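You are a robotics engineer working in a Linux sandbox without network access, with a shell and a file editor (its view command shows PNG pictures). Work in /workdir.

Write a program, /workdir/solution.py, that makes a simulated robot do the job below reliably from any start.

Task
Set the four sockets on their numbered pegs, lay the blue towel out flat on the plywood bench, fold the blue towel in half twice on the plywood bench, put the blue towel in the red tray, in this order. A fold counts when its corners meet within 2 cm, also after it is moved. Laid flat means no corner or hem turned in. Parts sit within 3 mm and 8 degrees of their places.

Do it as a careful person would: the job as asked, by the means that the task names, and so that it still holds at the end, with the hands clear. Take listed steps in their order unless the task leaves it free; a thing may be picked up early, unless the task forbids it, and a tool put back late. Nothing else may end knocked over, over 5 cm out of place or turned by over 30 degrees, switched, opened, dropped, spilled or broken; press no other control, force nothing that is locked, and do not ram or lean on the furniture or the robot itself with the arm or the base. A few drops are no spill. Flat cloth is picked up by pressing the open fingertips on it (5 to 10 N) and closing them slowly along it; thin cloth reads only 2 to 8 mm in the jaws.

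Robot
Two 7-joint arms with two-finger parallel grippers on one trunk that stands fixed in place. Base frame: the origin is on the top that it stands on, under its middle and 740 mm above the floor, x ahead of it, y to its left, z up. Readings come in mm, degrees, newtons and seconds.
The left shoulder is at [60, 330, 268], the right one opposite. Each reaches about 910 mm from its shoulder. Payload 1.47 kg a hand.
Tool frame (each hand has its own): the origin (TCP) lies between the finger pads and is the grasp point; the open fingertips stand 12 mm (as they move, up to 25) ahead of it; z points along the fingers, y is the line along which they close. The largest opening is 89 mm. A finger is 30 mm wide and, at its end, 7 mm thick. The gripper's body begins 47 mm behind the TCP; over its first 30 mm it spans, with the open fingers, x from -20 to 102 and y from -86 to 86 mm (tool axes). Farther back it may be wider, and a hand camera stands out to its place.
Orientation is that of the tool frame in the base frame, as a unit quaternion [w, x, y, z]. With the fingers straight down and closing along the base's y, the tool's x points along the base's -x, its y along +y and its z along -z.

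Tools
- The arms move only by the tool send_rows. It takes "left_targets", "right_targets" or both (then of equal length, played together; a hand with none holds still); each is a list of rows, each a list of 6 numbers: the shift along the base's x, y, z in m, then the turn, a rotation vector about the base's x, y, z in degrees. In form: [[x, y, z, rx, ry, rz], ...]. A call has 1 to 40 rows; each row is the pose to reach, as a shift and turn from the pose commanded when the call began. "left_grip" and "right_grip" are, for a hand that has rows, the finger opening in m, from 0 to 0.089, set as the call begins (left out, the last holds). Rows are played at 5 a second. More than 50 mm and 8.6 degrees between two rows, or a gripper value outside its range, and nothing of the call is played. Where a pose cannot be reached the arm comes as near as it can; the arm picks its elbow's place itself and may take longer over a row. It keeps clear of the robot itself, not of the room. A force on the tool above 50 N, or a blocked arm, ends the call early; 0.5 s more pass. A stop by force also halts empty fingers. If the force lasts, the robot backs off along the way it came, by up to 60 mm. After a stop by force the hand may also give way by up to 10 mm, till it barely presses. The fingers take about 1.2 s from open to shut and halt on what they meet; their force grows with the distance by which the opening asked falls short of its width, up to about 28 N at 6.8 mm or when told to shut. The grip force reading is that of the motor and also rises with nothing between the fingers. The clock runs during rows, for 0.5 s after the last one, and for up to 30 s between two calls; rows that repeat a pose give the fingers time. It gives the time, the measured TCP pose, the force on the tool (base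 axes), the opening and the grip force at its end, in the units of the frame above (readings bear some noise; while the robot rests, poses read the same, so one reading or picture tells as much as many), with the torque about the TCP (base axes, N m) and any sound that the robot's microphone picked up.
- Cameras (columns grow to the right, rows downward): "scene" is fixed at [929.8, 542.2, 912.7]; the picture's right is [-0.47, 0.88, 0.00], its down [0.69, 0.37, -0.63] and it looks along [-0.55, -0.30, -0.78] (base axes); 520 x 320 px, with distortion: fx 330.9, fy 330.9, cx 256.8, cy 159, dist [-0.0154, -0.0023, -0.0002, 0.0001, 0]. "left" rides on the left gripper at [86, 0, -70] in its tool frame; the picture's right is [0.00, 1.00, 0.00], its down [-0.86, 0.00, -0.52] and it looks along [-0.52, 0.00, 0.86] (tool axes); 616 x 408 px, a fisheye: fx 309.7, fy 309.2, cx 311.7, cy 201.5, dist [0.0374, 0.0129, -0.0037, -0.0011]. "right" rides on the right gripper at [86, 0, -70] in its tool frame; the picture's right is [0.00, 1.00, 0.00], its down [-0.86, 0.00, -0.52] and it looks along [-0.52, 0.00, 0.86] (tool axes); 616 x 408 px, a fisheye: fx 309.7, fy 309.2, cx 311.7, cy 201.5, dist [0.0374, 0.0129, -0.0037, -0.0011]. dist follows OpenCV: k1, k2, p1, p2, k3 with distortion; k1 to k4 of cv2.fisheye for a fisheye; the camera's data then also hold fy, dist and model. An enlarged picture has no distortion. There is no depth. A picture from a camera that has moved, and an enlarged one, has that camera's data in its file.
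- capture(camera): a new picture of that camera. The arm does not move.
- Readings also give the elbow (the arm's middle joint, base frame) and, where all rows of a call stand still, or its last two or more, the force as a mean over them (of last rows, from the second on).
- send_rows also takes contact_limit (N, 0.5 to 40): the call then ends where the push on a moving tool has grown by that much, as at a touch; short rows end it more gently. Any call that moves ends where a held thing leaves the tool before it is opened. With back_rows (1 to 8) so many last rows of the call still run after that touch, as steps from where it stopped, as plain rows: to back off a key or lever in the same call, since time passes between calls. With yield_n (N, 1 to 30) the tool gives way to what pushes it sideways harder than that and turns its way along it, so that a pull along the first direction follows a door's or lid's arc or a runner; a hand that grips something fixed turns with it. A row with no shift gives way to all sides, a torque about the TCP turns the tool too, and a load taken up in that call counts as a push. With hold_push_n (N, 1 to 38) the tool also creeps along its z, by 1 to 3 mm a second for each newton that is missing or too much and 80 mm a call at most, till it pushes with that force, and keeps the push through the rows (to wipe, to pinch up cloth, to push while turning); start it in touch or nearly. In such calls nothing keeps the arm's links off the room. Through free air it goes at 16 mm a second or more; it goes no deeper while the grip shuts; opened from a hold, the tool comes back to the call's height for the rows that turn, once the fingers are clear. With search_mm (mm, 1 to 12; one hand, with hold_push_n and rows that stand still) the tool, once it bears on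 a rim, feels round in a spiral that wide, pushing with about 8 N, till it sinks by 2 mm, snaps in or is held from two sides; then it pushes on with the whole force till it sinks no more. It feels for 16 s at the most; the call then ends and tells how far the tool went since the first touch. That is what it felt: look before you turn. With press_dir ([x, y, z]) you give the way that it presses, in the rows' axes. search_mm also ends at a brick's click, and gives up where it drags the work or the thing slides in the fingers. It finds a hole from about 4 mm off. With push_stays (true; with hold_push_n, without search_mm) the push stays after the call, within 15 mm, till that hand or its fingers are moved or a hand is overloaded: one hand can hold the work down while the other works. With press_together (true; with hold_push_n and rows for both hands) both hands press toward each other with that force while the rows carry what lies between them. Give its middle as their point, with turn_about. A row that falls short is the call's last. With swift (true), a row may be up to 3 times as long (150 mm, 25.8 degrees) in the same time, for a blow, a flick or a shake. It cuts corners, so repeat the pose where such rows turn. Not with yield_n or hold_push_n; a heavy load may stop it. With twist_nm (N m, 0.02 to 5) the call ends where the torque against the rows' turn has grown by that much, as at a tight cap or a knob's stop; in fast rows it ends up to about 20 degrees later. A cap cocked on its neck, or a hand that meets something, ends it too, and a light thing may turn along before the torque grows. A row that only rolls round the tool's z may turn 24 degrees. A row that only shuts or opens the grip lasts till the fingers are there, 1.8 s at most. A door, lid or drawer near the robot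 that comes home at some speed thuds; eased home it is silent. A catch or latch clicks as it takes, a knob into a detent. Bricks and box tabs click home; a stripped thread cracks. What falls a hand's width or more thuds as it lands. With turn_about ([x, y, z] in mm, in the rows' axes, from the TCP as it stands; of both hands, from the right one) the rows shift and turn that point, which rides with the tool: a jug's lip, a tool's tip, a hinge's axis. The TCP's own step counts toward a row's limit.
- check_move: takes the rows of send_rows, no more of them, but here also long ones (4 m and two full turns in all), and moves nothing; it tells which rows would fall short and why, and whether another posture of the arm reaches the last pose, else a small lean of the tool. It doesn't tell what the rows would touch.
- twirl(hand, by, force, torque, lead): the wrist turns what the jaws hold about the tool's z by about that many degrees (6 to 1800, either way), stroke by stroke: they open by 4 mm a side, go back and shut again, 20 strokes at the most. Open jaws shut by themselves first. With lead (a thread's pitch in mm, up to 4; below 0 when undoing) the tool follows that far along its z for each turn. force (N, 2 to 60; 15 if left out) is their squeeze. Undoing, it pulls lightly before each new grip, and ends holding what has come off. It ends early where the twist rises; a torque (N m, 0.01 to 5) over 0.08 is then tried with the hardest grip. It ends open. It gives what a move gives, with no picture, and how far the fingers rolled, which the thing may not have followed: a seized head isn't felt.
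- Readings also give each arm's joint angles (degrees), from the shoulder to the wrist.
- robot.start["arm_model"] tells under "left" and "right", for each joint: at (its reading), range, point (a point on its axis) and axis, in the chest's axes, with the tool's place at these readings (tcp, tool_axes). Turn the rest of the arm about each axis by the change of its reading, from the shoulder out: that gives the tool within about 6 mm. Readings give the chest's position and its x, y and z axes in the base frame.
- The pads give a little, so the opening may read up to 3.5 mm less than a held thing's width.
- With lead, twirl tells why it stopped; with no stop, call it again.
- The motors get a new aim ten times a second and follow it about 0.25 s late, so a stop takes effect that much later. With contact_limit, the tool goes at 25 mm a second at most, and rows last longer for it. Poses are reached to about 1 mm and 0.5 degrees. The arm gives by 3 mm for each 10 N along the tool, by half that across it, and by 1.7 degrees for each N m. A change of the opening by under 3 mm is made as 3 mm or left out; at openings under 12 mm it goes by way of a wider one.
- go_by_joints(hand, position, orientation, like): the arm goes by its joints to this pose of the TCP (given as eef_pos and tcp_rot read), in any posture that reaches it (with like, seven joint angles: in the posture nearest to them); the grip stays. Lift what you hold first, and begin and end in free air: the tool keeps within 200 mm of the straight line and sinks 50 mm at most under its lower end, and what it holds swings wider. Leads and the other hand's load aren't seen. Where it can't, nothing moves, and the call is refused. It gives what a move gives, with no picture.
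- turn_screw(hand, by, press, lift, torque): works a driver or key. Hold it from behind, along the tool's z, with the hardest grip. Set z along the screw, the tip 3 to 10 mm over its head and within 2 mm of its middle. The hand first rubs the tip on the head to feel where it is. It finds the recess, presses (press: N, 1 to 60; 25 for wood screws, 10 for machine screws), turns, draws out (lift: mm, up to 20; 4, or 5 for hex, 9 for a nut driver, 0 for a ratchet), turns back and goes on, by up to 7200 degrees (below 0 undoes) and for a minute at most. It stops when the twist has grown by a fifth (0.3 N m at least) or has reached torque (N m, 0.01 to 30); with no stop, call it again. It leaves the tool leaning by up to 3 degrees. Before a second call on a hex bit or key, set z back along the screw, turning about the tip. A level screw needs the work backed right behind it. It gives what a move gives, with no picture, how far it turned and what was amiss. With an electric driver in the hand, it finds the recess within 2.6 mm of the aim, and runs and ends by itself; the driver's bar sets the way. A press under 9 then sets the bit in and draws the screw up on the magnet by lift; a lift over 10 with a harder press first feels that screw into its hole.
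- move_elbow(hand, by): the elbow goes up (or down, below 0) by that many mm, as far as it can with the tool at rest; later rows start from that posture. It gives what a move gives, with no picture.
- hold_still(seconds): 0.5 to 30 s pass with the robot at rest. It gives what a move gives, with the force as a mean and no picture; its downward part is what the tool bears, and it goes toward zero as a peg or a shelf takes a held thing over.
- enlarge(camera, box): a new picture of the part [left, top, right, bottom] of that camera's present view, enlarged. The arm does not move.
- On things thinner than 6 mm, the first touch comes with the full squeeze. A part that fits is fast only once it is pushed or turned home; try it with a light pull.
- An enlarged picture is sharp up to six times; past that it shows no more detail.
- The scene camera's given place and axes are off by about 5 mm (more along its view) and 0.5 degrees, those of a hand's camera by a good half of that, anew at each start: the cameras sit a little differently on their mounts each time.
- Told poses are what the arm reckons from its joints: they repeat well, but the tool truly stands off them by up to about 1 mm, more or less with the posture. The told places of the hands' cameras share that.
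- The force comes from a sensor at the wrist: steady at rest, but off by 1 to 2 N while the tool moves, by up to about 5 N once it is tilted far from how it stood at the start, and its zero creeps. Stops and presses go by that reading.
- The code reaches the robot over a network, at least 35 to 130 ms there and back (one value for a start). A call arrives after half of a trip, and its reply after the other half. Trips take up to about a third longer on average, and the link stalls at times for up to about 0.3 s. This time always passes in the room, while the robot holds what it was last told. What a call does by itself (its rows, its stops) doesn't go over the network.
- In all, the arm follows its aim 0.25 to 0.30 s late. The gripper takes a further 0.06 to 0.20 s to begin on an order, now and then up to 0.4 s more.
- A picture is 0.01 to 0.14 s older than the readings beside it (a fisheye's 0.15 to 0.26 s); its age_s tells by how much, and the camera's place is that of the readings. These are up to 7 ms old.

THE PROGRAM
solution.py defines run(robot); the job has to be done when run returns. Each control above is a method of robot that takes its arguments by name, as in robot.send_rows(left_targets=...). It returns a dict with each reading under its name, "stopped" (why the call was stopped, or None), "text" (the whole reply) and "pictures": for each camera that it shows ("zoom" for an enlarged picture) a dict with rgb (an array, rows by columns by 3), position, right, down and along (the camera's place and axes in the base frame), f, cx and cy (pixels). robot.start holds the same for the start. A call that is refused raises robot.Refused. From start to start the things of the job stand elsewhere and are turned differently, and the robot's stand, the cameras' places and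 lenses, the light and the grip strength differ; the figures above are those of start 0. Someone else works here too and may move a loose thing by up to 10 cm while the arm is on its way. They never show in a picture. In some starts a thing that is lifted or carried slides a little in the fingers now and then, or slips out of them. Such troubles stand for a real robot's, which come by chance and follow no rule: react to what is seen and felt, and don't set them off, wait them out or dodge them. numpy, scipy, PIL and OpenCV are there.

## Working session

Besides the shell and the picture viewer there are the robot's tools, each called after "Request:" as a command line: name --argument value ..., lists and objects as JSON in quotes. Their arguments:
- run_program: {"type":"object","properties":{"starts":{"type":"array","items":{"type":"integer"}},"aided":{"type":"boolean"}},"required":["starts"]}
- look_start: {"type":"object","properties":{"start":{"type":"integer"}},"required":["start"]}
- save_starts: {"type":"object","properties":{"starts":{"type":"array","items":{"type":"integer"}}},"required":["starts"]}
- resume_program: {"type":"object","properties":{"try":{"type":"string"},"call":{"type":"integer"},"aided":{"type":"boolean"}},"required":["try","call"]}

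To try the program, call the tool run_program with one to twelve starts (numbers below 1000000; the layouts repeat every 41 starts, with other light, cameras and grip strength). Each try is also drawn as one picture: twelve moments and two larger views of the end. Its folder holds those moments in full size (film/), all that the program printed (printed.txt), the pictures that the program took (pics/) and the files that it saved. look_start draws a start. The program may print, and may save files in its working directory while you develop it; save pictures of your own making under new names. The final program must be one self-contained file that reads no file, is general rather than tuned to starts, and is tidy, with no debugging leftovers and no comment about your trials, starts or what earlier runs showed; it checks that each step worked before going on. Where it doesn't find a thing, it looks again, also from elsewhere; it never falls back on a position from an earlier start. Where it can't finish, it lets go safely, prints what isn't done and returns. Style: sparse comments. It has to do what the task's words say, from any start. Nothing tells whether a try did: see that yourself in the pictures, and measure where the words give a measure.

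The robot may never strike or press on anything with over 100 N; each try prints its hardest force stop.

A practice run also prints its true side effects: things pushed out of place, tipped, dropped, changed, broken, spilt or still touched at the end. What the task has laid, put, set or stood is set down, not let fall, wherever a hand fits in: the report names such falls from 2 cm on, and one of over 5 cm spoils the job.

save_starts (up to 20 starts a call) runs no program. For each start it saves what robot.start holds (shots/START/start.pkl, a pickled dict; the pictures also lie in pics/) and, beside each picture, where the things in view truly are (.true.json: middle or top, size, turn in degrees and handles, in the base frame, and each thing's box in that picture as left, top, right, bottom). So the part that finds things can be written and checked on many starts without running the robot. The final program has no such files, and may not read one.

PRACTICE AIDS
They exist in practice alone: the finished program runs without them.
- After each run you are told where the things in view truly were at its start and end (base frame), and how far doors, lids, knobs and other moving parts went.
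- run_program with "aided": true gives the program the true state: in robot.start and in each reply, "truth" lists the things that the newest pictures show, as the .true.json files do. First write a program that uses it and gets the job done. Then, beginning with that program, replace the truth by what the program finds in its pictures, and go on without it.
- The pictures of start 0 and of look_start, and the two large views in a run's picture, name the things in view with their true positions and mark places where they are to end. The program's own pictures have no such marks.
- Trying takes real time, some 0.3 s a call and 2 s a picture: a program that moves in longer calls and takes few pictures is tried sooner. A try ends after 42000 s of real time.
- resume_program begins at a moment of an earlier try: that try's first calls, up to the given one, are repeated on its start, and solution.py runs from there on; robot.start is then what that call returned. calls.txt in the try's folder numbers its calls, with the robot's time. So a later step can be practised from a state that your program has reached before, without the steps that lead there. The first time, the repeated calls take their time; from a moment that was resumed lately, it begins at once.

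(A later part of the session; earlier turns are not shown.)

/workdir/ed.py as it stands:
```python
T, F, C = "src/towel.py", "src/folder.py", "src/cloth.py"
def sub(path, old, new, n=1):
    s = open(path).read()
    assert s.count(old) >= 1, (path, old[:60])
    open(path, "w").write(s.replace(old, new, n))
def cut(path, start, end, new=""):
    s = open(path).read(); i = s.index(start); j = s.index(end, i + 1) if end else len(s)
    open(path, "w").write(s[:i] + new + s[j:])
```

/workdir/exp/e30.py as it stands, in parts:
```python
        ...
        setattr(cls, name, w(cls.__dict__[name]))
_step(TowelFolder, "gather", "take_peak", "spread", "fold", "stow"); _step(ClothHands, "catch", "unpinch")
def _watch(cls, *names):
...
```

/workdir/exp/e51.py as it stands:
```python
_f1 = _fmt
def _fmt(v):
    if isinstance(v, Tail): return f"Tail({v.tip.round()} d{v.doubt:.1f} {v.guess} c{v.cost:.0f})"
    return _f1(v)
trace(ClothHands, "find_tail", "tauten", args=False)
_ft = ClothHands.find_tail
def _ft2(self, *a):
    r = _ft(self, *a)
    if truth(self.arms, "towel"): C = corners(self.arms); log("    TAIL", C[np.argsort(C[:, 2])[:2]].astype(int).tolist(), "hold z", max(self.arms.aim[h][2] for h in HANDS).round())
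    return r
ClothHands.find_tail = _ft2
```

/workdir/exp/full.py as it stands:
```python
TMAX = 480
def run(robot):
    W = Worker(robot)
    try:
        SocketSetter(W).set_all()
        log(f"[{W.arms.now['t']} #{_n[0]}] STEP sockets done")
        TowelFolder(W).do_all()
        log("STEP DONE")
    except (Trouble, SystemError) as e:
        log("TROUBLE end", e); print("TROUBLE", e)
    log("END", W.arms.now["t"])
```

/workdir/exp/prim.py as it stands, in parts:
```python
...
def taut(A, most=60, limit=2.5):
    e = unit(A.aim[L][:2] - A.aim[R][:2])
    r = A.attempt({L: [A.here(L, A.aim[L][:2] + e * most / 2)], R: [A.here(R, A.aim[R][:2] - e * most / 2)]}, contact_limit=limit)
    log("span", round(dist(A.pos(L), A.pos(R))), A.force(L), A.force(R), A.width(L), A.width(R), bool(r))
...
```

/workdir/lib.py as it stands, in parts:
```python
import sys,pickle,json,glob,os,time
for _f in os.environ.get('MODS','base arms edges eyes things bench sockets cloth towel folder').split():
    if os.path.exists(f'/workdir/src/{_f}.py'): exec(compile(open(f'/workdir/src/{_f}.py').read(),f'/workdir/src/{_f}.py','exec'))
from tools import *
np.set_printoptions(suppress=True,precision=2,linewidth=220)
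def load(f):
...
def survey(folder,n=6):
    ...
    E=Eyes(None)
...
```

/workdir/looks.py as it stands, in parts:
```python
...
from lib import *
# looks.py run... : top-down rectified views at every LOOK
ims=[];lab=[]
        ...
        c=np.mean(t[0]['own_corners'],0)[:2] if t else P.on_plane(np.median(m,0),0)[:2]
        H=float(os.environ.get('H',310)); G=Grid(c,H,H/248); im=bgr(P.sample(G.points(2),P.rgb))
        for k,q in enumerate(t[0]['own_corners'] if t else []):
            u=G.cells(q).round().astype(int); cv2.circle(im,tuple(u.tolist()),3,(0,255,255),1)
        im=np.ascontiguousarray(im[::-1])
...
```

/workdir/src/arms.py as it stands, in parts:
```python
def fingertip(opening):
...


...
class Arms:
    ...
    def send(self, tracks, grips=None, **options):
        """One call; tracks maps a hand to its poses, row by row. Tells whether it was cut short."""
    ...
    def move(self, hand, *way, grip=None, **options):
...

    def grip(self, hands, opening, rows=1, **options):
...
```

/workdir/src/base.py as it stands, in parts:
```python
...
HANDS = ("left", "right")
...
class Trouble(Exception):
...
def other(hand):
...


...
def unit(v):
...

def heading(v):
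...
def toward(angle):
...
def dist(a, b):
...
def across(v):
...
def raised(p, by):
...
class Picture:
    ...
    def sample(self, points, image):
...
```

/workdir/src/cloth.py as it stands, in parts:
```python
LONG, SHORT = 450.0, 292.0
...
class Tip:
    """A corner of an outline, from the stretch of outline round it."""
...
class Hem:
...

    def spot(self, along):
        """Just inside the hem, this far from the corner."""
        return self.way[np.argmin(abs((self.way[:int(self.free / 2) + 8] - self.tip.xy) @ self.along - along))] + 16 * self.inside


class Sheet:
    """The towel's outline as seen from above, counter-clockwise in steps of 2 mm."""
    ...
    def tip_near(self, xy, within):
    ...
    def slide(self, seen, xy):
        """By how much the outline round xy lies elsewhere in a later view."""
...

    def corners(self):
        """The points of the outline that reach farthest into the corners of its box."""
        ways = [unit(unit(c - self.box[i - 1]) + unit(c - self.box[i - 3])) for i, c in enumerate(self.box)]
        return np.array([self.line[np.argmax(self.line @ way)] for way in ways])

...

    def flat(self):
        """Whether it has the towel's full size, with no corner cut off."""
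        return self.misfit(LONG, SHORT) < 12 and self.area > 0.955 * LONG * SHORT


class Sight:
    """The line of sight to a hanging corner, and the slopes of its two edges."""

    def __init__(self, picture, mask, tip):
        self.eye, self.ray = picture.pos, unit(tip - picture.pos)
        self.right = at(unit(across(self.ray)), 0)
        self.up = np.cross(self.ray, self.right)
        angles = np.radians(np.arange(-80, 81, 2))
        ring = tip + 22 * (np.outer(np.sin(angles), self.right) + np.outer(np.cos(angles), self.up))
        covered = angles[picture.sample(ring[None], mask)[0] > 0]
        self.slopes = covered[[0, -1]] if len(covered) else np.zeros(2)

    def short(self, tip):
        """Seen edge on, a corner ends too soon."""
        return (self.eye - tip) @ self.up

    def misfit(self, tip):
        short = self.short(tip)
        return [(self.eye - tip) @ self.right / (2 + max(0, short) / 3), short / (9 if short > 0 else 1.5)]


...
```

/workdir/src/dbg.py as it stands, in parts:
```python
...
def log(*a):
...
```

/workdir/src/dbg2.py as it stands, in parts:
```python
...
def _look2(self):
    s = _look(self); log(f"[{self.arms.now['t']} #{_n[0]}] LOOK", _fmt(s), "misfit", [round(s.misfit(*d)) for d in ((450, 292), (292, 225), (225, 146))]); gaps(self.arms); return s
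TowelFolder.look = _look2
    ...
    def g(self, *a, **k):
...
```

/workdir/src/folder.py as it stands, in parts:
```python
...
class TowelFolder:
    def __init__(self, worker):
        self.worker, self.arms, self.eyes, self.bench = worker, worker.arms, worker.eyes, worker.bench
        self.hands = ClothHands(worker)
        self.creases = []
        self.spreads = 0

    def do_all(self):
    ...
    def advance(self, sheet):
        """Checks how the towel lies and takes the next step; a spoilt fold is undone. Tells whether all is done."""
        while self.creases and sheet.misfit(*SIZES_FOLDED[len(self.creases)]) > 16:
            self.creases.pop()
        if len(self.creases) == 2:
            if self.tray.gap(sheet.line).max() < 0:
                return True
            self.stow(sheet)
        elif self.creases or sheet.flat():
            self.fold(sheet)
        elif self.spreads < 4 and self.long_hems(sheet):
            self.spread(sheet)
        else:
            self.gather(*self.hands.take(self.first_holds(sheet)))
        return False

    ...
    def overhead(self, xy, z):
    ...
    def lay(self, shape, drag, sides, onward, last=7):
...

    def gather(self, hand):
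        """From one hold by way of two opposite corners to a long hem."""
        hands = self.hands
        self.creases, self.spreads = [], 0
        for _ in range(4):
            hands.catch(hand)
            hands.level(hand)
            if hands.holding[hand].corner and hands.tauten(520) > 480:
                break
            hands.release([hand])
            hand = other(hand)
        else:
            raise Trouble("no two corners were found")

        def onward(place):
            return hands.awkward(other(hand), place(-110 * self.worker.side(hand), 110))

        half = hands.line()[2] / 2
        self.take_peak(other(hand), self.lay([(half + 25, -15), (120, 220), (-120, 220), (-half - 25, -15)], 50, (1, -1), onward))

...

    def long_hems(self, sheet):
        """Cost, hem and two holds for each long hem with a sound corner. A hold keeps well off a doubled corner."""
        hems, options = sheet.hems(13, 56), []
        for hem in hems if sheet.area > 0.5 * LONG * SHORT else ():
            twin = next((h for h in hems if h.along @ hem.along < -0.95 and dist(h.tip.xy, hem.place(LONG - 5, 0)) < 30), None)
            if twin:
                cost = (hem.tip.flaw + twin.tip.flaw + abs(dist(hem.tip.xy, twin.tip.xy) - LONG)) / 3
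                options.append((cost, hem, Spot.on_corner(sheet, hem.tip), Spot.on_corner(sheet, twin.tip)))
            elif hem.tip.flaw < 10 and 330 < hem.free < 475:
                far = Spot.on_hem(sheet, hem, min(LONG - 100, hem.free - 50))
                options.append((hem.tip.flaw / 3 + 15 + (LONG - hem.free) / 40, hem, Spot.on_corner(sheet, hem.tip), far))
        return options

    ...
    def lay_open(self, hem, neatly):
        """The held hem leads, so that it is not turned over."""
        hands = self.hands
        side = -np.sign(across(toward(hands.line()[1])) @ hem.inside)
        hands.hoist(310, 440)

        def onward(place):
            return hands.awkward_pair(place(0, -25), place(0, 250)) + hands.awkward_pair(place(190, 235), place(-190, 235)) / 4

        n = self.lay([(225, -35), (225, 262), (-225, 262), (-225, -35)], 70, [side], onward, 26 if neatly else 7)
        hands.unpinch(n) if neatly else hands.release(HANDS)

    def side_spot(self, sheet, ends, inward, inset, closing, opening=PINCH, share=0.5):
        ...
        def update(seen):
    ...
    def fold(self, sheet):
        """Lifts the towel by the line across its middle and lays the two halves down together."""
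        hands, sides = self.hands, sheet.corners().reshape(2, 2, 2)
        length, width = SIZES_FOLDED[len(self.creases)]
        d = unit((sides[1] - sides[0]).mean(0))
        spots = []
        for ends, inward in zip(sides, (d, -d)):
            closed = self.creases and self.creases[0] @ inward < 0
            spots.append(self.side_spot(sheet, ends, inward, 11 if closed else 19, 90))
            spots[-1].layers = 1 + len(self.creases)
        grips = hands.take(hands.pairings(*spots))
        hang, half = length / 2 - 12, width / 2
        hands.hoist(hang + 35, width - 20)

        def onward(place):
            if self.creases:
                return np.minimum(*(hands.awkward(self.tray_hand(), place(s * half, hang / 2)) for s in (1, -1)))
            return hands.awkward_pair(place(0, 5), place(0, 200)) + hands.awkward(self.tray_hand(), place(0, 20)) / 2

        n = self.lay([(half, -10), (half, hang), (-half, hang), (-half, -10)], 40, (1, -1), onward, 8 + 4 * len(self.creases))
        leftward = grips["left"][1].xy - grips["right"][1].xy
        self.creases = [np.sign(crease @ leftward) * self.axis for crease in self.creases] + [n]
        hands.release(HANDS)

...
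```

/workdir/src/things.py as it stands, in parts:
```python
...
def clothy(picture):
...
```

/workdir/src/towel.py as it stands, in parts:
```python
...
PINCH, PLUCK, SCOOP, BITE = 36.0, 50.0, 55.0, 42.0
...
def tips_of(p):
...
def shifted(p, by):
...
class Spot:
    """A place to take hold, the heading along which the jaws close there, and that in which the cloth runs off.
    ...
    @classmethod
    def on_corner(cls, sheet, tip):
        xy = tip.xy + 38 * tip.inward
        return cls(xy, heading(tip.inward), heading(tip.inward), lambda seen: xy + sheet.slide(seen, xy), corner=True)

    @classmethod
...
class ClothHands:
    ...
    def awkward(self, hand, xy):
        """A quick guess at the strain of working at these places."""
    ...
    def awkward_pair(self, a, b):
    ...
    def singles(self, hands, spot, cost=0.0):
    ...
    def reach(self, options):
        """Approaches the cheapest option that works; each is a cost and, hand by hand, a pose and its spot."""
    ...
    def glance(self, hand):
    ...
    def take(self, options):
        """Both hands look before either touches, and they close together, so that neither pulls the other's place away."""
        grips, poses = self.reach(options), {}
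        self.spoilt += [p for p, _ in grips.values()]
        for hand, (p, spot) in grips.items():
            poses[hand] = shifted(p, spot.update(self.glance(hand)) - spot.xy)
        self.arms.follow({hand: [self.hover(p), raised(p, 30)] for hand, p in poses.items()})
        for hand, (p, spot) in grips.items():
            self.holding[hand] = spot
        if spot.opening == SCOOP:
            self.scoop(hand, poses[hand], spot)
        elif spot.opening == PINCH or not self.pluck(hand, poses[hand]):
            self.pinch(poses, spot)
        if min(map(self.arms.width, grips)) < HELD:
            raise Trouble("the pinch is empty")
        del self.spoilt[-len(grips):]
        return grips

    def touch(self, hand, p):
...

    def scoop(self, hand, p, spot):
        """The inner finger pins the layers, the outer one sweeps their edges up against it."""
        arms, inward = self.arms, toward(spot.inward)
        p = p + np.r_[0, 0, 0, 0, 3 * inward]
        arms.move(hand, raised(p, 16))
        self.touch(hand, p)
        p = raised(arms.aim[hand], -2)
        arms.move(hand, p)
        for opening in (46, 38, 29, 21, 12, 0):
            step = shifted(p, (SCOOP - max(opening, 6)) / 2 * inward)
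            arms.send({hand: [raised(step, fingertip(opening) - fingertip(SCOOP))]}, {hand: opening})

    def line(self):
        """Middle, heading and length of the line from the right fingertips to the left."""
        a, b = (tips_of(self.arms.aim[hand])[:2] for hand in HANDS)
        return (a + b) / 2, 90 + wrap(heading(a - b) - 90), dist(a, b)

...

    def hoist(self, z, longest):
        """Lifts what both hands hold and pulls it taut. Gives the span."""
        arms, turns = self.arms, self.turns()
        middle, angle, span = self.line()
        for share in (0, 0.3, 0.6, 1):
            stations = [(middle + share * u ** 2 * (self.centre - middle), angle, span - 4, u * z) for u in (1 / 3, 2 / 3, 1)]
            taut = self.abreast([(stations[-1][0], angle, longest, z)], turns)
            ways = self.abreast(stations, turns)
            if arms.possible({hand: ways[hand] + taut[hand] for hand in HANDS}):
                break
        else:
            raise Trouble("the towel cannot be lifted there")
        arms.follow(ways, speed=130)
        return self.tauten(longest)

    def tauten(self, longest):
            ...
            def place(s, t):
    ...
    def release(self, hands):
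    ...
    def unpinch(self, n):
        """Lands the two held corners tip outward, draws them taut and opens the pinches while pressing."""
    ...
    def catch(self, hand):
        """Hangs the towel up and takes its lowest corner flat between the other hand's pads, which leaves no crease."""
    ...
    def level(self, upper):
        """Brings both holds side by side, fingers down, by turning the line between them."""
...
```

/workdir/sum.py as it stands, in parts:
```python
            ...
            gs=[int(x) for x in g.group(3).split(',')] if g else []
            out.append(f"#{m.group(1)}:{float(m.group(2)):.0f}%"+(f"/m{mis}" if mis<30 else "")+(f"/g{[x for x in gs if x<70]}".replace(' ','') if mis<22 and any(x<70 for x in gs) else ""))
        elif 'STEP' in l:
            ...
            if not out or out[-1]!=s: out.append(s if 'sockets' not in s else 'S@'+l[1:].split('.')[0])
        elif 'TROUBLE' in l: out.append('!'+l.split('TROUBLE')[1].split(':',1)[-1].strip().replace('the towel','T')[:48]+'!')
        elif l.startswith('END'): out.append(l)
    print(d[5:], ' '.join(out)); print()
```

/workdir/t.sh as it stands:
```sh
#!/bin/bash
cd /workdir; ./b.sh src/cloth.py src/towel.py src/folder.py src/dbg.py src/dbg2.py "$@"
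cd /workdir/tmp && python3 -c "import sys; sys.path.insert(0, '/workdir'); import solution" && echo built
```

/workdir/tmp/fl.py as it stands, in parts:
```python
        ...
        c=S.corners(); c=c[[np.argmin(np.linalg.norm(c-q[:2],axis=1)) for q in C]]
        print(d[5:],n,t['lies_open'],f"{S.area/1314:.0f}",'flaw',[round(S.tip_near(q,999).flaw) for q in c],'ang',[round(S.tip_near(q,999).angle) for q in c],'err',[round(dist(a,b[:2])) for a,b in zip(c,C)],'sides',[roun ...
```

```bash
cd /workdir && cp src/folder.py old/folder5.py && cp src/towel.py old/towel5.py && python3 - <<'E'
from ed import *
sub(C, '''    def spot(self, along):''', '''    def shadow(self, picture):
        """How plainly a dark line runs on where the hem leaves the outline, as it does over a lower layer."""
        along, inside = np.meshgrid(self.free + np.arange(6, 90, 1.5), np.arange(-13, 14), indexing="ij")
        points = np.dstack([self.place(along[..., None], inside[..., None]), np.full(along.shape, 3)])
        light = ndimage.gaussian_filter(np.log(picture.sample(points, picture.light.sum(2)) + 1), (3, 1.3))
        cloth = ndimage.minimum_filter(picture.sample(points, clothy(picture).astype(np.uint8)), 5)
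        dip = np.clip((light[:, :-14] + light[:, 14:]) / 2 - light[:, 7:-7], -0.06, 0.06)
        return (dip * cloth[:, :-14] * cloth[:, 14:]).mean(0).max()

    def spot(self, along):''')
sub(C, '''    def corners(self):''', '''    def covered(self, hem, picture):
        """Whether another hem crosses over this one."""
        return any(dist(h.place(h.free, 0), hem.place(hem.free, 0)) < 30 and h.shadow(picture) > max(0.012, hem.shadow(picture))
                   for h in self.hems(25, 25))

    def corners(self):''')
cut(C, "    def flat(self):", "\n\nclass Sight", '''    def faults(self):
        """For each corner of the open towel, how far it is from lying flat: up to 1 passes."""
        corners = self.corners()
        short = [LONG - 8, SHORT - 6] * 2 - np.linalg.norm(np.roll(corners, -1, 0) - corners, axis=1)
        rim = np.abs([cv2.pointPolygonTest(np.float32(corners), xy.tolist(), True) for xy in self.line])
        gaps = spatial.distance.cdist(corners, self.line)
        flaws = np.array([Tip(self.line, i).flaw for i in gaps.argmin(1)])
        dents = [rim[gaps.argmin(0) == k].max(initial=0) for k in range(4)]
        return np.max([np.maximum(short, np.roll(short, 1)), dents, 1.2 * flaws], 0) / 13 + flaws / 100
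''')
cut(T, "    def scoop(self", "    def line(self", '''    def sweep(self, hand, p, spot, openings):
        """The inner finger pins the cloth while the outer one sweeps it up, or out."""
        arms, inward = self.arms, toward(spot.inward)
        arms.move(hand, raised(p, 16))
        self.touch(hand, p)
        p = raised(arms.aim[hand], -2)
        arms.move(hand, p)
        for opening in openings:
            step = shifted(p, (SCOOP - max(opening, 6)) / 2 * inward)
            arms.send({hand: [raised(step, fingertip(opening) - fingertip(SCOOP))]}, {hand: opening})

    def flatten(self, spot):
        """Draws out a ridge that lies between the fingers."""
        (hand, (p, _)), = self.reach(self.singles(HANDS, spot)).items()
        self.sweep(hand, shifted(p, spot.update(self.glance(hand)) - spot.xy), spot, (63, 71, 78, 85))
        p = shifted(self.arms.aim[hand], -8 * toward(spot.inward))
        self.arms.move(hand, p, raised(p, 60), speed=100)

''')
sub(T, '''            self.scoop(hand, poses[hand], spot)
''', '''            self.sweep(hand, poses[hand] + np.r_[0, 0, 0, 0, 3 * toward(spot.inward)], spot, (46, 38, 29, 21, 12, 6))
            self.arms.grip(hand, 0)
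''')
sub(T, '''    def on_corner(cls, sheet, tip):
        xy = tip.xy + 38 * tip.inward
        return cls(xy, heading(tip.inward), heading(tip.inward), lambda seen: xy + sheet.slide(seen, xy), corner=True)
''', '''    def on_corner(cls, sheet, tip, inset=38, opening=PINCH):
        xy = tip.xy + inset * tip.inward
        return cls(xy, heading(tip.inward), heading(tip.inward), lambda seen: xy + sheet.slide(seen, xy), opening, True)
''')
sub(T, '''    def hoist(self, z, longest):
        """Lifts what both hands hold and pulls it taut. Gives the span."""
        arms, turns = self.arms, self.turns()
''', '''    def hoist(self, z, longest, turns):
        """Lifts what both hands hold and pulls it taut."""
        arms = self.arms
''')
sub(T, "        return self.tauten(longest)", "        self.tauten(longest)")
sub(F, "hands.hoist(hang + 35, width - 20)", "hands.hoist(hang + 35, width - 20, hands.turns())")
sub(F, '''        hands = self.hands
        side = -np.sign(across(toward(hands.line()[1])) @ hem.inside)
        hands.hoist(310, 440)
''', '''        hands, turns = self.hands, self.hands.turns()
        side = -np.sign(across(toward(hands.line()[1])) @ hem.inside)
        for hand in HANDS:
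            if hands.holding[hand].caught:
                turns[hand] = (90 - 45 * side) * self.worker.side(hand) - 90
        hands.hoist(310, 440, turns)
''')
cut(F, "    def gather(self", "    def long_hems", '''    def hold_diagonal(self, hand):
        """From one hold to two opposite corners. Names the hand that has held longer."""
        hands = self.hands
        for _ in range(4):
            hands.catch(hand)
            hands.level(hand)
            if hands.holding[hand].corner and hands.tauten(520) > 480:
                return hand
            hands.release([hand])
            hand = other(hand)
        raise Trouble("no two corners were found")

    def gather(self, hand):
        """Lays the towel down doubled along a diagonal, and opens it by the long hem of the upper half."""
        hands = self.hands
        self.creases, self.spreads = [], 0

        def onward(place):
            return hands.awkward(other(hand), place(-110 * self.worker.side(hand), 110))

        for attempt in range(6):
            hand = self.hold_diagonal(hand)
            # From the same hold the towel falls as before, so then the other hand's half is the upper one.
            hand = other(hand) if attempt % 2 else hand
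            half = hands.line()[2] / 2 + 25
            hem = self.take_peak(other(hand), self.lay([(half, -15), (120, 220), (-120, 220), (-half, -15)], 50, (1, -1), onward))
            if hem:
                return self.lay_open(hem, True)
        raise Trouble("no corner lies open")

    def take_peak(self, hand, n):
        """This hand lets go and takes the far end of the other's long hem, if that lies open."""
        hands, middle = self.hands, self.hands.line()[0]
        kept = tips_of(self.arms.aim[other(hand)])[:2]
        hands.release([hand])
        guess = middle + 110 * unit(middle - kept) - 150 * n
        picture = self.overhead(guess + 30 * n, 260)
        sheet = Sheet(self.bench, [picture], guess, half=300, step=1.0)
        hems = [hem for hem in sheet.hems(10, 48) if 320 < dist(hem.tip.xy, kept) < 470
                and (middle - hem.tip.xy) @ n > 70 and hem.tip.inward @ n > 0.4]
        hem = max(hems, key=lambda hem: hem.along @ unit(kept - middle), default=None)
        if hem is None or sheet.covered(hem, picture):
            return None
        hands.take(hands.singles([hand], Spot.on_corner(sheet, hem.tip)))
        return hem

''')
cut(F, "        elif self.creases or sheet.flat():", "        elif self.spreads < 4", '''        elif self.creases or sheet.faults().max() < 1:
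            self.fold(sheet)
        elif self.strokes < 3 and sheet.faults().max() < 3:
            self.strokes += 1
            self.hands.flatten(Spot.on_corner(sheet, sheet.tip_near(sheet.corners()[sheet.faults().argmax()], 30), 41, SCOOP))
''')
sub(F, "        self.spreads = 0\n", "        self.spreads = self.strokes = 0\n")
sub(F, "        hands.unpinch(n) if neatly else hands.release(HANDS)", "        hands.unpinch(n) if neatly else hands.release(HANDS)\n        self.strokes = 0")
sub("exp/e30.py", '"catch", "unpinch")', '"catch", "unpinch", "flatten")')
sub("tmp/fl.py", "'flaw',[", "S.faults().round(1),'flaw',[")
E
python3 tmp/fl.py 087 071 | cut -c1-75
```

```text
071_start1 9 0.96 96 [3.  3.  1.1 0.8] flaw [7, 3, 6, 8] ang [96, 92, 96, 8
071_start1 16 1.0 100 [0.5 0.5 0.8 0.3] flaw [4, 4, 3, 7] ang [92, 97, 90, 
087_start13 39 0.98 97 [0.5 0.8 0.8 0.6] flaw [5, 4, 3, 5] ang [91, 93, 91,
087_start13 42 1.0 99 [0.5 0.8 0.8 0.5] flaw [4, 4, 4, 4] ang [95, 95, 88, 
087_start13 45 0.95 95 [0.6 1.8 1.9 0.8] flaw [11, 4, 3, 5] ang [81, 94, 89
087_start13 48 0.99 99 [0.8 0.6 0.6 0.8] flaw [4, 4, 4, 6] ang [99, 96, 93,
087_start17 44 0.97 97 [1.8 0.8 0.5 1.8] flaw [5, 4, 8, 5] ang [88, 98, 85,
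087_start21 51 0.96 96 [0.8 0.6 0.7 0.8] flaw [6, 5, 4, 5] ang [86, 100, 86
087_start3 43 0.97 96 [0.6 0.5 0.4 0.6] flaw [7, 3, 3, 5] ang [86, 95, 87, 
087_start3 46 0.96 96 [0.5 2.2 2.3 0.9] flaw [6, 5, 9, 4] ang [89, 94, 82, 
087_start3 49 0.97 97 [1.8 0.8 0.7 1.8] flaw [9, 3, 5, 4] ang [96, 94, 95, 
087_start38 42 0.96 96 [1.7 0.6 0.6 1.8] flaw [7, 6, 4, 4] ang [85, 84, 90,
087_start7 41 0.96 96 [1.2 1.  1.  1.7] flaw [7, 15, 5, 6] ang [83, 121, 86
087_start7 42 0.96 95 [1.  0.9 0.9 1.5] flaw [7, 14, 3, 4] ang [83, 119, 87
```

```bash
cd /workdir && python3 - <<'E'
from ed import *
sub(T, '''    def hoist(self, z, longest, turns):
        """Lifts what both hands hold and pulls it taut."""
        arms = self.arms
''','''    def hoist(self, z, longest):
        """Lifts what both hands hold and pulls it taut."""
        arms, turns = self.arms, self.turns()
''')
sub(F, "hands.hoist(hang + 35, width - 20, hands.turns())","hands.hoist(hang + 35, width - 20)")
cut(F, "        hands, turns = self.hands, self.hands.turns()", "\n        def onward(place):\n            return hands.awkward_pair(place(0, -25)", '''        hands = self.hands
        side = -np.sign(across(toward(hands.line()[1])) @ hem.inside)
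        hands.hoist(310, 440)
''')
sub("src/dbg2.py", '''((450, 292), (292, 225), (225, 146))]);''', '''((450, 292), (292, 225), (225, 146))], "faults", s.faults().round(1));''')
sub("sum.py", '''+(f"/m{mis}" if mis<30 else "")''', '''+(f"/f{max(map(float,l.split('faults')[1].strip(' []').split()))}" if float(m.group(2))>85 and 'faults' in l else f"/m{mis}" if mis<30 else "")''')
sub("sum.py", '''        elif 'TROUBLE' in l: out.append('!'+l.split('TROUBLE')[1].split(':',1)[-1].strip().replace('the towel','T')[:48]+'!')''', '''        elif 'TROUBLE' in l:
            s='!'+l.split('TROUBLE')[1].split(':',1)[-1].strip().replace('the towel','T')[:48]+'!'
            if not out or out[-1]!=s: out.append(s)''')
sub("sum.py", "print(d[5:], ' '.join(out)); print()", "print(d[5:], ' '.join(out).replace('catch take_peak','M').replace('gather ','G'))")
E
sed -i 's/TMAX = 480/TMAX = 620/' exp/full.py; cat exp/e42.py; grep -n "" runs/087_start13/calls.txt | tail -3 | cut -c1-150; ./t.sh exp/e30.py exp/e51.py exp/full.py
```

```text
def run(robot):
    F = start_towel(robot); A = F.arms
    for k in range(6):
        if F.advance(F.look()): break
332:332 497.8 s send_rows
333:333 499.2 s send_rows
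334:334 500.6 s send_rows
built
```

Request:
run_program --starts '[3,7,21,2,0,1,13,6,38,12,17,26]' --aided true

```text
start 3: the program ran to its end; ended at 583 s after 391 calls; force stops 0; side effects: none; picture: runs/090_start3/film.png
truly, at the start (base frame, mm): thirteen millimetre socket middle [334.0, -87.0, 19.0], turned -30.0 degrees; seventeen millimetre socket middle [231.0, 64.0, 19.0], turned 93.0 degrees; nineteen millimetre socket middle [351.0, 40.0, 19.0], turned 35.0 degrees; twenty-four millimetre socket middle [140.0, -26.0, 19.0], turned 165.0 degrees; blue towel middle [390.0, 137.0, 18.0], its own corners [[348.0, 77.0, 3.0], [497.0, 156.0, 1.0], [451.0, 201.0, 21.0], [238.0, 85.0, 1.0]], 24% lying open; plywood bench top [318.0, 247.0, 0.0], turned 45.0 degrees; red tray top [616.0, 393.0, 4.0], turned 26.0 degrees; red tray middle [616.0, 393.0, 15.0], turned 26.0 degrees
truly, at the end (base frame, mm): thirteen millimetre socket middle [188.0, -191.0, 31.0], turned -45.0 degrees; seventeen millimetre socket middle [151.0, -154.0, 31.0], turned 135.0 degrees; nineteen millimetre socket middle [115.0, -117.0, 31.0], turned 45.0 degrees; twenty-four millimetre socket middle [78.0, -80.0, 31.0], turned 135.0 degrees; blue towel middle [402.0, -12.0, 6.0], its own corners [[435.0, 121.0, 2.0], [409.0, 101.0, 1.0], [396.0, 115.0, 1.0], [407.0, 126.0, 6.0]], 27% lying open; plywood bench top [318.0, 247.0, 0.0], turned 45.0 degrees; red tray top [616.0, 393.0, 4.0], turned 26.0 degrees
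TROUBLE the towel is not in the tray

start 7: the program ran to its end; ended at 554 s after 343 calls; force stops 0; side effects: none; picture: runs/090_start7/film.png
truly, at the start (base frame, mm): thirteen millimetre socket middle [75.0, 16.0, 19.0], turned 43.0 degrees; seventeen millimetre socket middle [285.0, -185.0, 19.0], turned -86.0 degrees; nineteen millimetre socket middle [129.0, 147.0, 19.0], turned 145.0 degrees; twenty-four millimetre socket middle [236.0, -88.0, 19.0], turned -150.0 degrees; blue towel middle [381.0, 144.0, 16.0], its own corners [[342.0, 88.0, 1.0], [489.0, 168.0, 1.0], [450.0, 202.0, 24.0], [233.0, 94.0, 1.0]], 26% lying open; plywood bench top [318.0, 247.0, 0.0], turned 45.0 degrees; red tray top [602.0, 400.0, 4.0], turned 60.0 degrees; red tray middle [602.0, 400.0, 15.0], turned 60.0 degrees
truly, at the end (base frame, mm): thirteen millimetre socket middle [188.0, -191.0, 31.0], turned 44.0 degrees; seventeen millimetre socket middle [151.0, -154.0, 31.0], turned -44.0 degrees; nineteen millimetre socket middle [115.0, -117.0, 31.0], turned -137.0 degrees; twenty-four millimetre socket middle [78.0, -81.0, 31.0], turned -136.0 degrees; blue towel middle [598.0, 414.0, 9.0], its own corners [[732.0, 435.0, 9.0], [727.0, 433.0, 7.0], [725.0, 434.0, 5.0], [723.0, 396.0, 5.0]], 27% lying open; plywood bench top [318.0, 247.0, 0.0], turned 45.0 degrees; red tray top [602.0, 400.0, 4.0], turned 60.0 degrees; red tray middle [602.0, 400.0, 15.0], turned 60.0 degrees

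start 21: the program ran to its end; ended at 688 s after 439 calls; force stops 0; side effects: none; picture: runs/090_start21/film.png
truly, at the start (base frame, mm): thirteen millimetre socket middle [201.0, -143.0, 19.0], turned -180.0 degrees; seventeen millimetre socket middle [111.0, -35.0, 19.0], turned -163.0 degrees; nineteen millimetre socket middle [179.0, -80.0, 19.0], turned 21.0 degrees; twenty-four millimetre socket middle [3.0, -168.0, 19.0], turned 146.0 degrees; blue towel middle [233.0, 107.0, 15.0], its own corners [[260.0, 45.0, 1.0], [274.0, 206.0, 1.0], [219.0, 193.0, 26.0], [201.0, -44.0, 1.0]], 26% lying open; plywood bench top [150.0, 100.0, 0.0], turned 90.0 degrees; red tray top [193.0, 534.0, 4.0], turned 83.0 degrees
truly, at the end (base frame, mm): thirteen millimetre socket middle [368.0, -302.0, 31.0], turned 179.0 degrees; seventeen millimetre socket middle [316.0, -302.0, 31.0], turned 179.0 degrees; nineteen millimetre socket middle [264.0, -302.0, 31.0], turned 2.0 degrees; twenty-four millimetre socket middle [212.0, -302.0, 31.0], turned 1.0 degrees; blue towel middle [265.0, 227.0, 20.0], its own corners [[360.0, 248.0, 27.0], [261.0, 141.0, 8.0], [265.0, 147.0, 1.0], [312.0, 180.0, 1.0]], 18% lying open; plywood bench top [150.0, 100.0, 0.0], turned 90.0 degrees; red tray top [193.0, 534.0, 4.0], turned 83.0 degrees; red tray middle [193.0, 534.0, 15.0], turned 83.0 degrees
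TROUBLE late

start 2: the program ran to its end; ended at 623 s after 383 calls; force stops 0; side effects: none; picture: runs/090_start2/film.png
truly, at the start (base frame, mm): thirteen millimetre socket middle [350.0, 121.0, 19.0], turned 144.0 degrees; seventeen millimetre socket middle [129.0, 98.0, 19.0], turned 173.0 degrees; nineteen millimetre socket middle [217.0, -82.0, 19.0], turned 142.0 degrees; twenty-four millimetre socket middle [267.0, -21.0, 19.0], turned 171.0 degrees; blue towel middle [246.0, -216.0, 15.0], its own corners [[253.0, -162.0, 1.0], [166.0, -295.0, 1.0], [230.0, -305.0, 19.0], [325.0, -88.0, 1.0]], 26% lying open; plywood bench top [300.0, -250.0, 0.0], turned -90.0 degrees; red tray top [208.0, -663.0, 4.0], turned -92.0 degrees; red tray middle [208.0, -663.0, 15.0], turned -92.0 degrees
truly, at the end (base frame, mm): thirteen millimetre socket middle [82.0, 152.0, 31.0], turned 90.0 degrees; seventeen millimetre socket middle [134.0, 152.0, 31.0], turned -179.0 degrees; nineteen millimetre socket middle [186.0, 152.0, 31.0], turned -90.0 degrees; twenty-four millimetre socket middle [238.0, 152.0, 31.0], turned -178.0 degrees; blue towel middle [426.0, -136.0, 1.0], its own corners [[524.0, 121.0, 1.0], [617.0, -316.0, 3.0], [331.0, -393.0, 1.0], [242.0, 52.0, 1.0]], 98% lying open; plywood bench top [300.0, -250.0, 0.0], turned -90.0 degrees; red tray top [208.0, -663.0, 4.0], turned -92.0 degrees; red tray middle [208.0, -663.0, 15.0], turned -92.0 degrees
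TROUBLE late

start 0: the program ran to its end; ended at 639 s after 409 calls; force stops 0; side effects: none; picture: runs/090_start0/film.png
truly, at the start (base frame, mm): thirteen millimetre socket middle [221.0, 5.0, 19.0], turned 171.0 degrees; seventeen millimetre socket middle [188.0, -43.0, 19.0], turned -121.0 degrees; nineteen millimetre socket middle [294.0, -32.0, 19.0], turned 137.0 degrees; twenty-four millimetre socket middle [128.0, 136.0, 19.0], turned -59.0 degrees; blue towel middle [443.0, 139.0, 16.0], its own corners [[408.0, 83.0, 1.0], [549.0, 162.0, 1.0], [514.0, 208.0, 23.0], [303.0, 75.0, 1.0]], 28% lying open; plywood bench top [318.0, 247.0, 0.0], turned 45.0 degrees; red tray top [542.0, 450.0, 4.0], turned 56.0 degrees; red tray middle [542.0, 450.0, 15.0], turned 56.0 degrees
truly, at the end (base frame, mm): thirteen millimetre socket middle [188.0, -191.0, 31.0], turned 135.0 degrees; seventeen millimetre socket middle [152.0, -154.0, 31.0], turned -134.0 degrees; nineteen millimetre socket middle [114.0, -117.0, 31.0], turned 135.0 degrees; twenty-four millimetre socket middle [78.0, -81.0, 31.0], turned 47.0 degrees; blue towel middle [371.0, 125.0, 2.0], its own corners [[341.0, -56.0, 3.0], [118.0, 204.0, 1.0], [332.0, 356.0, 1.0], [569.0, 109.0, 10.0]], 84% lying open; plywood bench top [318.0, 247.0, 0.0], turned 45.0 degrees; red tray top [542.0, 450.0, 4.0], turned 56.0 degrees; red tray middle [542.0, 450.0, 15.0], turned 56.0 degrees
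TROUBLE late

start 1: the program ran to its end; ended at 867 s after 537 calls; force stops 0; side effects: none; picture: runs/090_start1/film.png
truly, at the start (base frame, mm): thirteen millimetre socket middle [214.0, 53.0, 19.0], turned 105.0 degrees; seventeen millimetre socket middle [307.0, 3.0, 19.0], turned -24.0 degrees; nineteen millimetre socket middle [269.0, -128.0, 19.0], turned 45.0 degrees; twenty-four millimetre socket middle [165.0, 97.0, 19.0], turned -89.0 degrees; blue towel middle [378.0, 228.0, 15.0], its own corners [[322.0, 214.0, 1.0], [474.0, 193.0, 1.0], [456.0, 256.0, 13.0], [237.0, 257.0, 1.0]], 25% lying open; plywood bench top [318.0, 247.0, 0.0], turned 45.0 degrees; red tray top [630.0, 457.0, 4.0], turned 27.0 degrees; red tray middle [630.0, 457.0, 15.0], turned 27.0 degrees
truly, at the end (base frame, mm): thirteen millimetre socket middle [188.0, -191.0, 31.0], turned 134.0 degrees; seventeen millimetre socket middle [152.0, -154.0, 31.0], turned -45.0 degrees; nineteen millimetre socket middle [115.0, -117.0, 31.0], turned 135.0 degrees; twenty-four millimetre socket middle [78.0, -80.0, 31.0], turned -45.0 degrees; blue towel middle [360.0, 57.0, 2.0], its own corners [[305.0, -188.0, 1.0], [620.0, 131.0, 4.0], [403.0, 317.0, 6.0], [100.0, -20.0, 3.0]], 97% lying open; plywood bench top [318.0, 247.0, 0.0], turned 45.0 degrees; red tray top [630.0, 457.0, 4.0], turned 27.0 degrees; red tray middle [630.0, 457.0, 15.0], turned 27.0 degrees
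TROUBLE late

start 13: the program ran to its end; ended at 752 s after 480 calls; force stops 0; side effects: none; picture: runs/090_start13/film.png
truly, at the start (base frame, mm): thirteen millimetre socket middle [444.0, -233.0, 19.0], turned 101.0 degrees; seventeen millimetre socket middle [431.0, -165.0, 19.0], turned -53.0 degrees; nineteen millimetre socket middle [367.0, -175.0, 19.0], turned -102.0 degrees; twenty-four millimetre socket middle [262.0, -132.0, 19.0], turned -151.0 degrees; blue towel middle [294.0, 134.0, 15.0], its own corners [[261.0, 77.0, 2.0], [385.0, 172.0, 1.0], [333.0, 204.0, 15.0], [176.0, 36.0, 1.0]], 25% lying open; plywood bench top [150.0, 100.0, 0.0], turned 90.0 degrees; red tray top [254.0, 539.0, 4.0], turned 78.0 degrees; red tray middle [254.0, 539.0, 15.0], turned 78.0 degrees
truly, at the end (base frame, mm): thirteen millimetre socket middle [368.0, -302.0, 31.0], turned 90.0 degrees; seventeen millimetre socket middle [316.0, -302.0, 31.0], turned -91.0 degrees; nineteen millimetre socket middle [264.0, -302.0, 31.0], turned -89.0 degrees; twenty-four millimetre socket middle [213.0, -302.0, 31.0], turned -179.0 degrees; blue towel middle [350.0, -17.0, 2.0], its own corners [[205.0, -248.0, 2.0], [218.0, 196.0, 1.0], [488.0, 216.0, 1.0], [501.0, -232.0, 1.0]], 97% lying open; plywood bench top [150.0, 100.0, 0.0], turned 90.0 degrees; red tray top [254.0, 539.0, 4.0], turned 78.0 degrees; red tray middle [254.0, 539.0, 15.0], turned 78.0 degrees
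TROUBLE late

start 6: the program ran to its end; ended at 653 s after 391 calls; force stops 0; side effects: none; picture: runs/090_start6/film.png
truly, at the start (base frame, mm): thirteen millimetre socket middle [365.0, -336.0, 19.0], turned 96.0 degrees; seventeen millimetre socket middle [238.0, -214.0, 19.0], turned -151.0 degrees; nineteen millimetre socket middle [218.0, -300.0, 19.0], turned 18.0 degrees; twenty-four millimetre socket middle [442.0, -166.0, 19.0], turned -63.0 degrees; blue towel middle [300.0, 21.0, 16.0], its own corners [[304.0, -41.0, 1.0], [362.0, 112.0, 1.0], [295.0, 125.0, 24.0], [248.0, -133.0, 1.0]], 25% lying open; plywood bench top [150.0, 0.0, 0.0], turned 90.0 degrees; red tray top [308.0, 428.0, 4.0], turned 98.0 degrees
truly, at the end (base frame, mm): thirteen millimetre socket middle [369.0, -402.0, 31.0], turned 179.0 degrees; seventeen millimetre socket middle [317.0, -402.0, 31.0], turned -180.0 degrees; nineteen millimetre socket middle [265.0, -402.0, 31.0], turned 0.0 degrees; twenty-four millimetre socket middle [213.0, -402.0, 31.0], turned -90.0 degrees; blue towel middle [311.0, 5.0, 2.0], its own corners [[455.0, 233.0, 1.0], [454.0, -209.0, 1.0], [172.0, -221.0, 1.0], [175.0, 223.0, 1.0]], 98% lying open; plywood bench top [150.0, 0.0, 0.0], turned 90.0 degrees; red tray top [308.0, 428.0, 4.0], turned 98.0 degrees; red tray middle [308.0, 428.0, 15.0], turned 98.0 degrees
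TROUBLE late

start 38: the program ran to its end; ended at 840 s after 578 calls; force stops 1, the hardest at 60 N; side effects: none; picture: runs/090_start38/film.png
truly, at the start (base frame, mm): thirteen millimetre socket middle [116.0, -76.0, 19.0], turned -174.0 degrees; seventeen millimetre socket middle [322.0, -5.0, 19.0], turned 149.0 degrees; nineteen millimetre socket middle [364.0, 129.0, 19.0], turned 113.0 degrees; twenty-four millimetre socket middle [214.0, -84.0, 19.0], turned -21.0 degrees; blue towel middle [248.0, -260.0, 16.0], its own corners [[258.0, -214.0, 1.0], [170.0, -339.0, 1.0], [242.0, -360.0, 14.0], [343.0, -119.0, 1.0]], 27% lying open; plywood bench top [300.0, -250.0, 0.0], turned -90.0 degrees; red tray top [216.0, -684.0, 4.0], turned -114.0 degrees
truly, at the end (base frame, mm): thirteen millimetre socket middle [82.0, 152.0, 31.0], turned 91.0 degrees; seventeen millimetre socket middle [134.0, 152.0, 31.0], turned 180.0 degrees; nineteen millimetre socket middle [186.0, 152.0, 31.0], turned 90.0 degrees; twenty-four millimetre socket middle [238.0, 152.0, 31.0], turned 0.0 degrees; blue towel middle [297.0, -61.0, 17.0], its own corners [[188.0, -4.0, 1.0], [169.0, -67.0, 3.0], [267.0, 47.0, 1.0], [270.0, 31.0, 1.0]], 24% lying open; plywood bench top [300.0, -250.0, 0.0], turned -90.0 degrees; red tray top [216.0, -684.0, 4.0], turned -114.0 degrees
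TROUBLE late

start 12: the program ran to its end; ended at 621 s after 415 calls; force stops 0; side effects: none; picture: runs/090_start12/film.png
truly, at the start (base frame, mm): thirteen millimetre socket middle [83.0, 152.0, 19.0], turned -66.0 degrees; seventeen millimetre socket middle [284.0, 19.0, 19.0], turned 42.0 degrees; nineteen millimetre socket middle [172.0, -24.0, 19.0], turned 4.0 degrees; twenty-four millimetre socket middle [104.0, -234.0, 19.0], turned -85.0 degrees; blue towel middle [453.0, 164.0, 20.0], its own corners [[422.0, 130.0, 1.0], [567.0, 170.0, 1.0], [521.0, 231.0, 13.0], [301.0, 167.0, 1.0]], 26% lying open; plywood bench top [318.0, 247.0, 0.0], turned 45.0 degrees; red tray top [655.0, 463.0, 4.0], turned 50.0 degrees; red tray middle [655.0, 463.0, 15.0], turned 50.0 degrees
truly, at the end (base frame, mm): thirteen millimetre socket middle [189.0, -191.0, 31.0], turned 44.0 degrees; seventeen millimetre socket middle [152.0, -154.0, 31.0], turned 45.0 degrees; nineteen millimetre socket middle [115.0, -117.0, 31.0], turned 45.0 degrees; twenty-four millimetre socket middle [78.0, -81.0, 31.0], turned -134.0 degrees; blue towel middle [355.0, 51.0, 2.0], its own corners [[96.0, -40.0, 1.0], [382.0, 309.0, 1.0], [613.0, 129.0, 5.0], [339.0, -208.0, 1.0]], 94% lying open; plywood bench top [318.0, 247.0, 0.0], turned 45.0 degrees; red tray top [655.0, 463.0, 4.0], turned 50.0 degrees; red tray middle [655.0, 463.0, 15.0], turned 50.0 degrees
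TROUBLE late

start 17: the program ran to its end; ended at 633 s after 421 calls; force stops 1, the hardest at 60 N; side effects: none; picture: runs/090_start17/film.png
truly, at the start (base frame, mm): thirteen millimetre socket middle [343.0, -196.0, 19.0], turned -128.0 degrees; seventeen millimetre socket middle [368.0, -134.0, 19.0], turned 174.0 degrees; nineteen millimetre socket middle [84.0, -220.0, 19.0], turned 65.0 degrees; twenty-four millimetre socket middle [267.0, -134.0, 19.0], turned -107.0 degrees; blue towel middle [312.0, 106.0, 16.0], its own corners [[297.0, 49.0, 1.0], [398.0, 173.0, 1.0], [345.0, 195.0, 23.0], [218.0, 18.0, 1.0]], 24% lying open; plywood bench top [150.0, 100.0, 0.0], turned 90.0 degrees; red tray top [301.0, 484.0, 4.0], turned 102.0 degrees
truly, at the end (base frame, mm): thirteen millimetre socket middle [368.0, -302.0, 31.0], turned 180.0 degrees; seventeen millimetre socket middle [316.0, -302.0, 31.0], turned 180.0 degrees; nineteen millimetre socket middle [265.0, -302.0, 31.0], turned 0.0 degrees; twenty-four millimetre socket middle [212.0, -302.0, 31.0], turned -91.0 degrees; blue towel middle [297.0, 53.0, 6.0], its own corners [[430.0, 74.0, 3.0], [428.0, 94.0, 2.0], [408.0, 104.0, 1.0], [418.0, 76.0, 1.0]], 28% lying open; plywood bench top [150.0, 100.0, 0.0], turned 90.0 degrees; red tray top [301.0, 484.0, 4.0], turned 102.0 degrees; red tray middle [301.0, 484.0, 15.0], turned 102.0 degrees
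TROUBLE late

start 26: the program ran to its end; ended at 649 s after 430 calls; force stops 0; side effects: none; picture: runs/090_start26/film.png
truly, at the start (base frame, mm): thirteen millimetre socket middle [246.0, -100.0, 19.0], turned -169.0 degrees; seventeen millimetre socket middle [337.0, -109.0, 19.0], turned 137.0 degrees; nineteen millimetre socket middle [386.0, -59.0, 19.0], turned -32.0 degrees; twenty-four millimetre socket middle [237.0, -263.0, 19.0], turned -83.0 degrees; blue towel middle [383.0, 191.0, 23.0], its own corners [[370.0, 143.0, 1.0], [486.0, 238.0, 1.0], [435.0, 260.0, 23.0], [237.0, 141.0, 1.0]], 25% lying open; plywood bench top [318.0, 247.0, 0.0], turned 45.0 degrees; red tray top [639.0, 459.0, 4.0], turned 40.0 degrees; red tray middle [639.0, 459.0, 15.0], turned 40.0 degrees
truly, at the end (base frame, mm): thirteen millimetre socket middle [188.0, -191.0, 31.0], turned -134.0 degrees; seventeen millimetre socket middle [151.0, -154.0, 31.0], turned 135.0 degrees; nineteen millimetre socket middle [115.0, -117.0, 31.0], turned -46.0 degrees; twenty-four millimetre socket middle [78.0, -81.0, 31.0], turned -135.0 degrees; blue towel middle [304.0, 24.0, 2.0], its own corners [[491.0, 36.0, 1.0], [482.0, 32.0, 1.0], [254.0, -152.0, 1.0], [267.0, -139.0, 18.0]], 51% lying open; plywood bench top [318.0, 247.0, 0.0], turned 45.0 degrees; red tray top [639.0, 459.0, 4.0], turned 40.0 degrees; red tray middle [639.0, 459.0, 15.0], turned 40.0 degrees
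TROUBLE late
```

```bash
cd /workdir && python3 sum.py 090
```

```text
090_start0 S@146 #29:28% GM unpinch #42:70% GM unpinch #52:79% spread !a move was cut short: stopped in row 12 (left ha! GM unpinch !end late! END 639.0
090_start1 S@125 #26:25% GM M M M unpinch #51:72% spread unpinch #54:87%/f5.2 spread unpinch #57:88%/f4.7 spread !T slipped! GM M unpinch !end late! END 867.1
090_start12 S@136 #26:26% GM M M !a move was cut short: right hand out of reach, a! GM unpinch #69:95%/f1.7 flatten !end late! END 621.2
090_start13 S@119 #26:25% GM M !there is no room for T! GM !there is no room for T! GM !there is no room for T! #53:17% GM M unpinch !end late! END 751.7
090_start17 S@118 #26:24% GM M !a move was cut short: stopped in row 16 (right h! GM unpinch #54:94%/f2.5 flatten #56:97%/f0.7 fold !T does not lie as expected! #59:97%/f0.7 fold !T does not lie as expected! #62:97%/f0.7 fold #65:50%/m5/g[7,4] fold !end late! END 632.7
090_start2 S@346 #45:26% GM !there is no room for T! GM unpinch #60:97%/f1.4 flatten !end late! END 623.2
090_start21 S@127 #26:25% GM M M M !there is no room for T! GM !there is no room for T! GM !there is no room for T! !end late! END 687.5
090_start26 S@127 #29:24% GM unpinch #42:98%/f0.6 fold #45:51%/m7/g[10,19] fold #48:28% GM M unpinch #62:98%/f0.6 fold !end late! END 648.7
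090_start3 S@130 #28:24% GM unpinch #38:95%/f2.8 flatten #40:95%/f1.0 fold #43:50%/m10/g[28,14] fold #46:27%/m11/g[33,16,29,19,39,26] stow !T does not lie as expected! #49:26%/m11/g[33,16,29,19,39,26] stow !T does not lie as expected! #52:26%/m11/g[33,16,29,19,39,26] stow !T does not lie as expected! #55:26%/m11/g[33,16,29,19,39,26] stow !T does not lie as expected! #58:26%/m11/g[33,16,29,19,39,26] stow !T does not lie as expected! #61:26%/m11/g[33,16,29,19,39,26] stow !T does not lie as expected! #64:26%/m11/g[33,16,29,19,39,26] stow !T does not lie as expected! #67:26%/m11/g[33,16,29,19,39,26] stow !T does not lie as expected! #70:26%/m11/g[33,16,29,19,39,26] stow !T does not lie as expected! !end T is not in the tray! END 583.2
090_start38 S@119 #26:26% GM unpinch #39:96%/f1.5 flatten !T is out of reach! #40:96%/f1.4 flatten !T is out of reach! #41:96%/f1.2 flatten #43:97%/f0.7 fold #46:51%/m6/g[10,11] fold !T cannot be lifted there! #49:44%/m23 Gcatch !no two corners were found! Gcatch !no corner was caught! !end late! END 840.4
090_start6 S@228 #33:24% Gcatch !a move was cut short: stopped in row 8 (right ha! #35:16% GM unpinch #48:66% spread #51:76% spread unpinch #54:87%/f4.5 spread unpinch !end late! END 653.4
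090_start7 S@134 #25:25% GM unpinch #38:95%/f2.1 flatten #40:96%/f1.6 flatten #42:98%/f0.7 fold #45:51%/m7/g[9,13] fold #48:26%/m5/g[15,29,36,11,11,40] stow #51:27%/m11/g[6,38,40,3,8,37] DONE END 554.0
```

```bash
cd /workdir && python3 - <<'E'
from ed import *
sub("looks.py","im=bgr(P.sample(G.points(2),P.rgb))","""im=bgr(P.sample(G.points(2),P.rgb))
        if os.environ.get('K'):
            m=P.sample(G.points(2),clothy(P).astype(np.uint8))>0; g=im.astype(np.float32).sum(2); g/=np.median(g[m]); im//=2; im[m]=np.clip((g[m]-0.7)/0.5*255,0,255)[:,None]""")
E
K=1 H=200 python3 looks.py 4 090_3:43,46 090_7:45,48,51 090_26:45,48 090_17:65; for s in 3 7 26 17; do grep -A1 "LOOK Sheet(area [25]" runs/090_start$s/log.txt | grep " T " | sed -E 's/01,23,03,12,02,13://' | uniq | sed -n 2,4p;  grep HANG runs/090_start$s/log.txt | sed -n 2,3p | sed -E 's/01,23,03,12,02,13://'; done
```

```text
 T [[480, -38, 1], [460, -57, 1], [273, 174, 1], [284, 181, 6]] 0.5 27.0  [28, 14, 294, 297, 296, 296]
 T [[435, 121, 2], [409, 101, 1], [396, 115, 1], [407, 126, 6]] 0.27 37.0  [33, 16, 29, 19, 39, 26]
   HANG T [[478, -55, 27], [470, -64, 46], [235, 112, 33], [247, 121, 34]] 0.06 258.0  [22, 15, 290, 294, 295, 290]
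   HANG T [[405, 49, 40], [372, 41, 39], [364, 58, 32], [362, 80, 39]] 0.08 189.0  [34, 23, 53, 20, 43, 40]
 T [[493, 35, 3], [484, 33, 1], [253, -154, 1], [265, -149, 3]] 0.51 14.0  [9, 13, 293, 297, 305, 285]
 T [[436, -92, 4], [428, -80, 1], [425, -91, 1], [409, -115, 1]] 0.26 30.0  [15, 29, 36, 11, 11, 40]
 T [[732, 435, 9], [727, 433, 7], [725, 434, 5], [723, 396, 5]] 0.27 33.0  [6, 38, 40, 3, 8, 37]
   HANG T [[468, 237, 29], [455, 240, 29], [208, 81, 29], [221, 88, 31]] 0.05 257.0  [13, 15, 288, 294, 303, 279]
   HANG T [[388, -48, 30], [367, -40, 18], [358, -56, 18], [360, -62, 42]] 0.07 184.0  [25, 25, 34, 18, 33, 33]
 T [[491, 37, 3], [482, 34, 1], [256, -152, 1], [266, -143, 14]] 0.51 14.0  [10, 19, 288, 293, 302, 280]
 T [[429, -77, 8], [400, 32, 7], [308, 13, 1], [425, -74, 1]] 0.27 60.0  [113, 146, 9, 94, 151, 109]
   HANG T [[489, 252, 29], [479, 250, 30], [244, 81, 31], [264, 77, 36]] 0.05 257.0  [10, 21, 285, 289, 299, 276]
   HANG T [[384, -46, 32], [344, 20, 1], [282, -21, 1], [351, -57, 33]] 0.12 187.0  [83, 84, 35, 74, 109, 84]
   HANG T [[411, -67, 294], [257, 324, 330], [270, 338, 112], [401, -71, 36]] 0.14 355.0  [422, 436, 258, 219, 466, 513]
   HANG T [[470, -54, 33], [469, -51, 31], [190, 2, 39], [186, 1, 36]] 0.06 262.0  [4, 5, 289, 284, 286, 288]
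```

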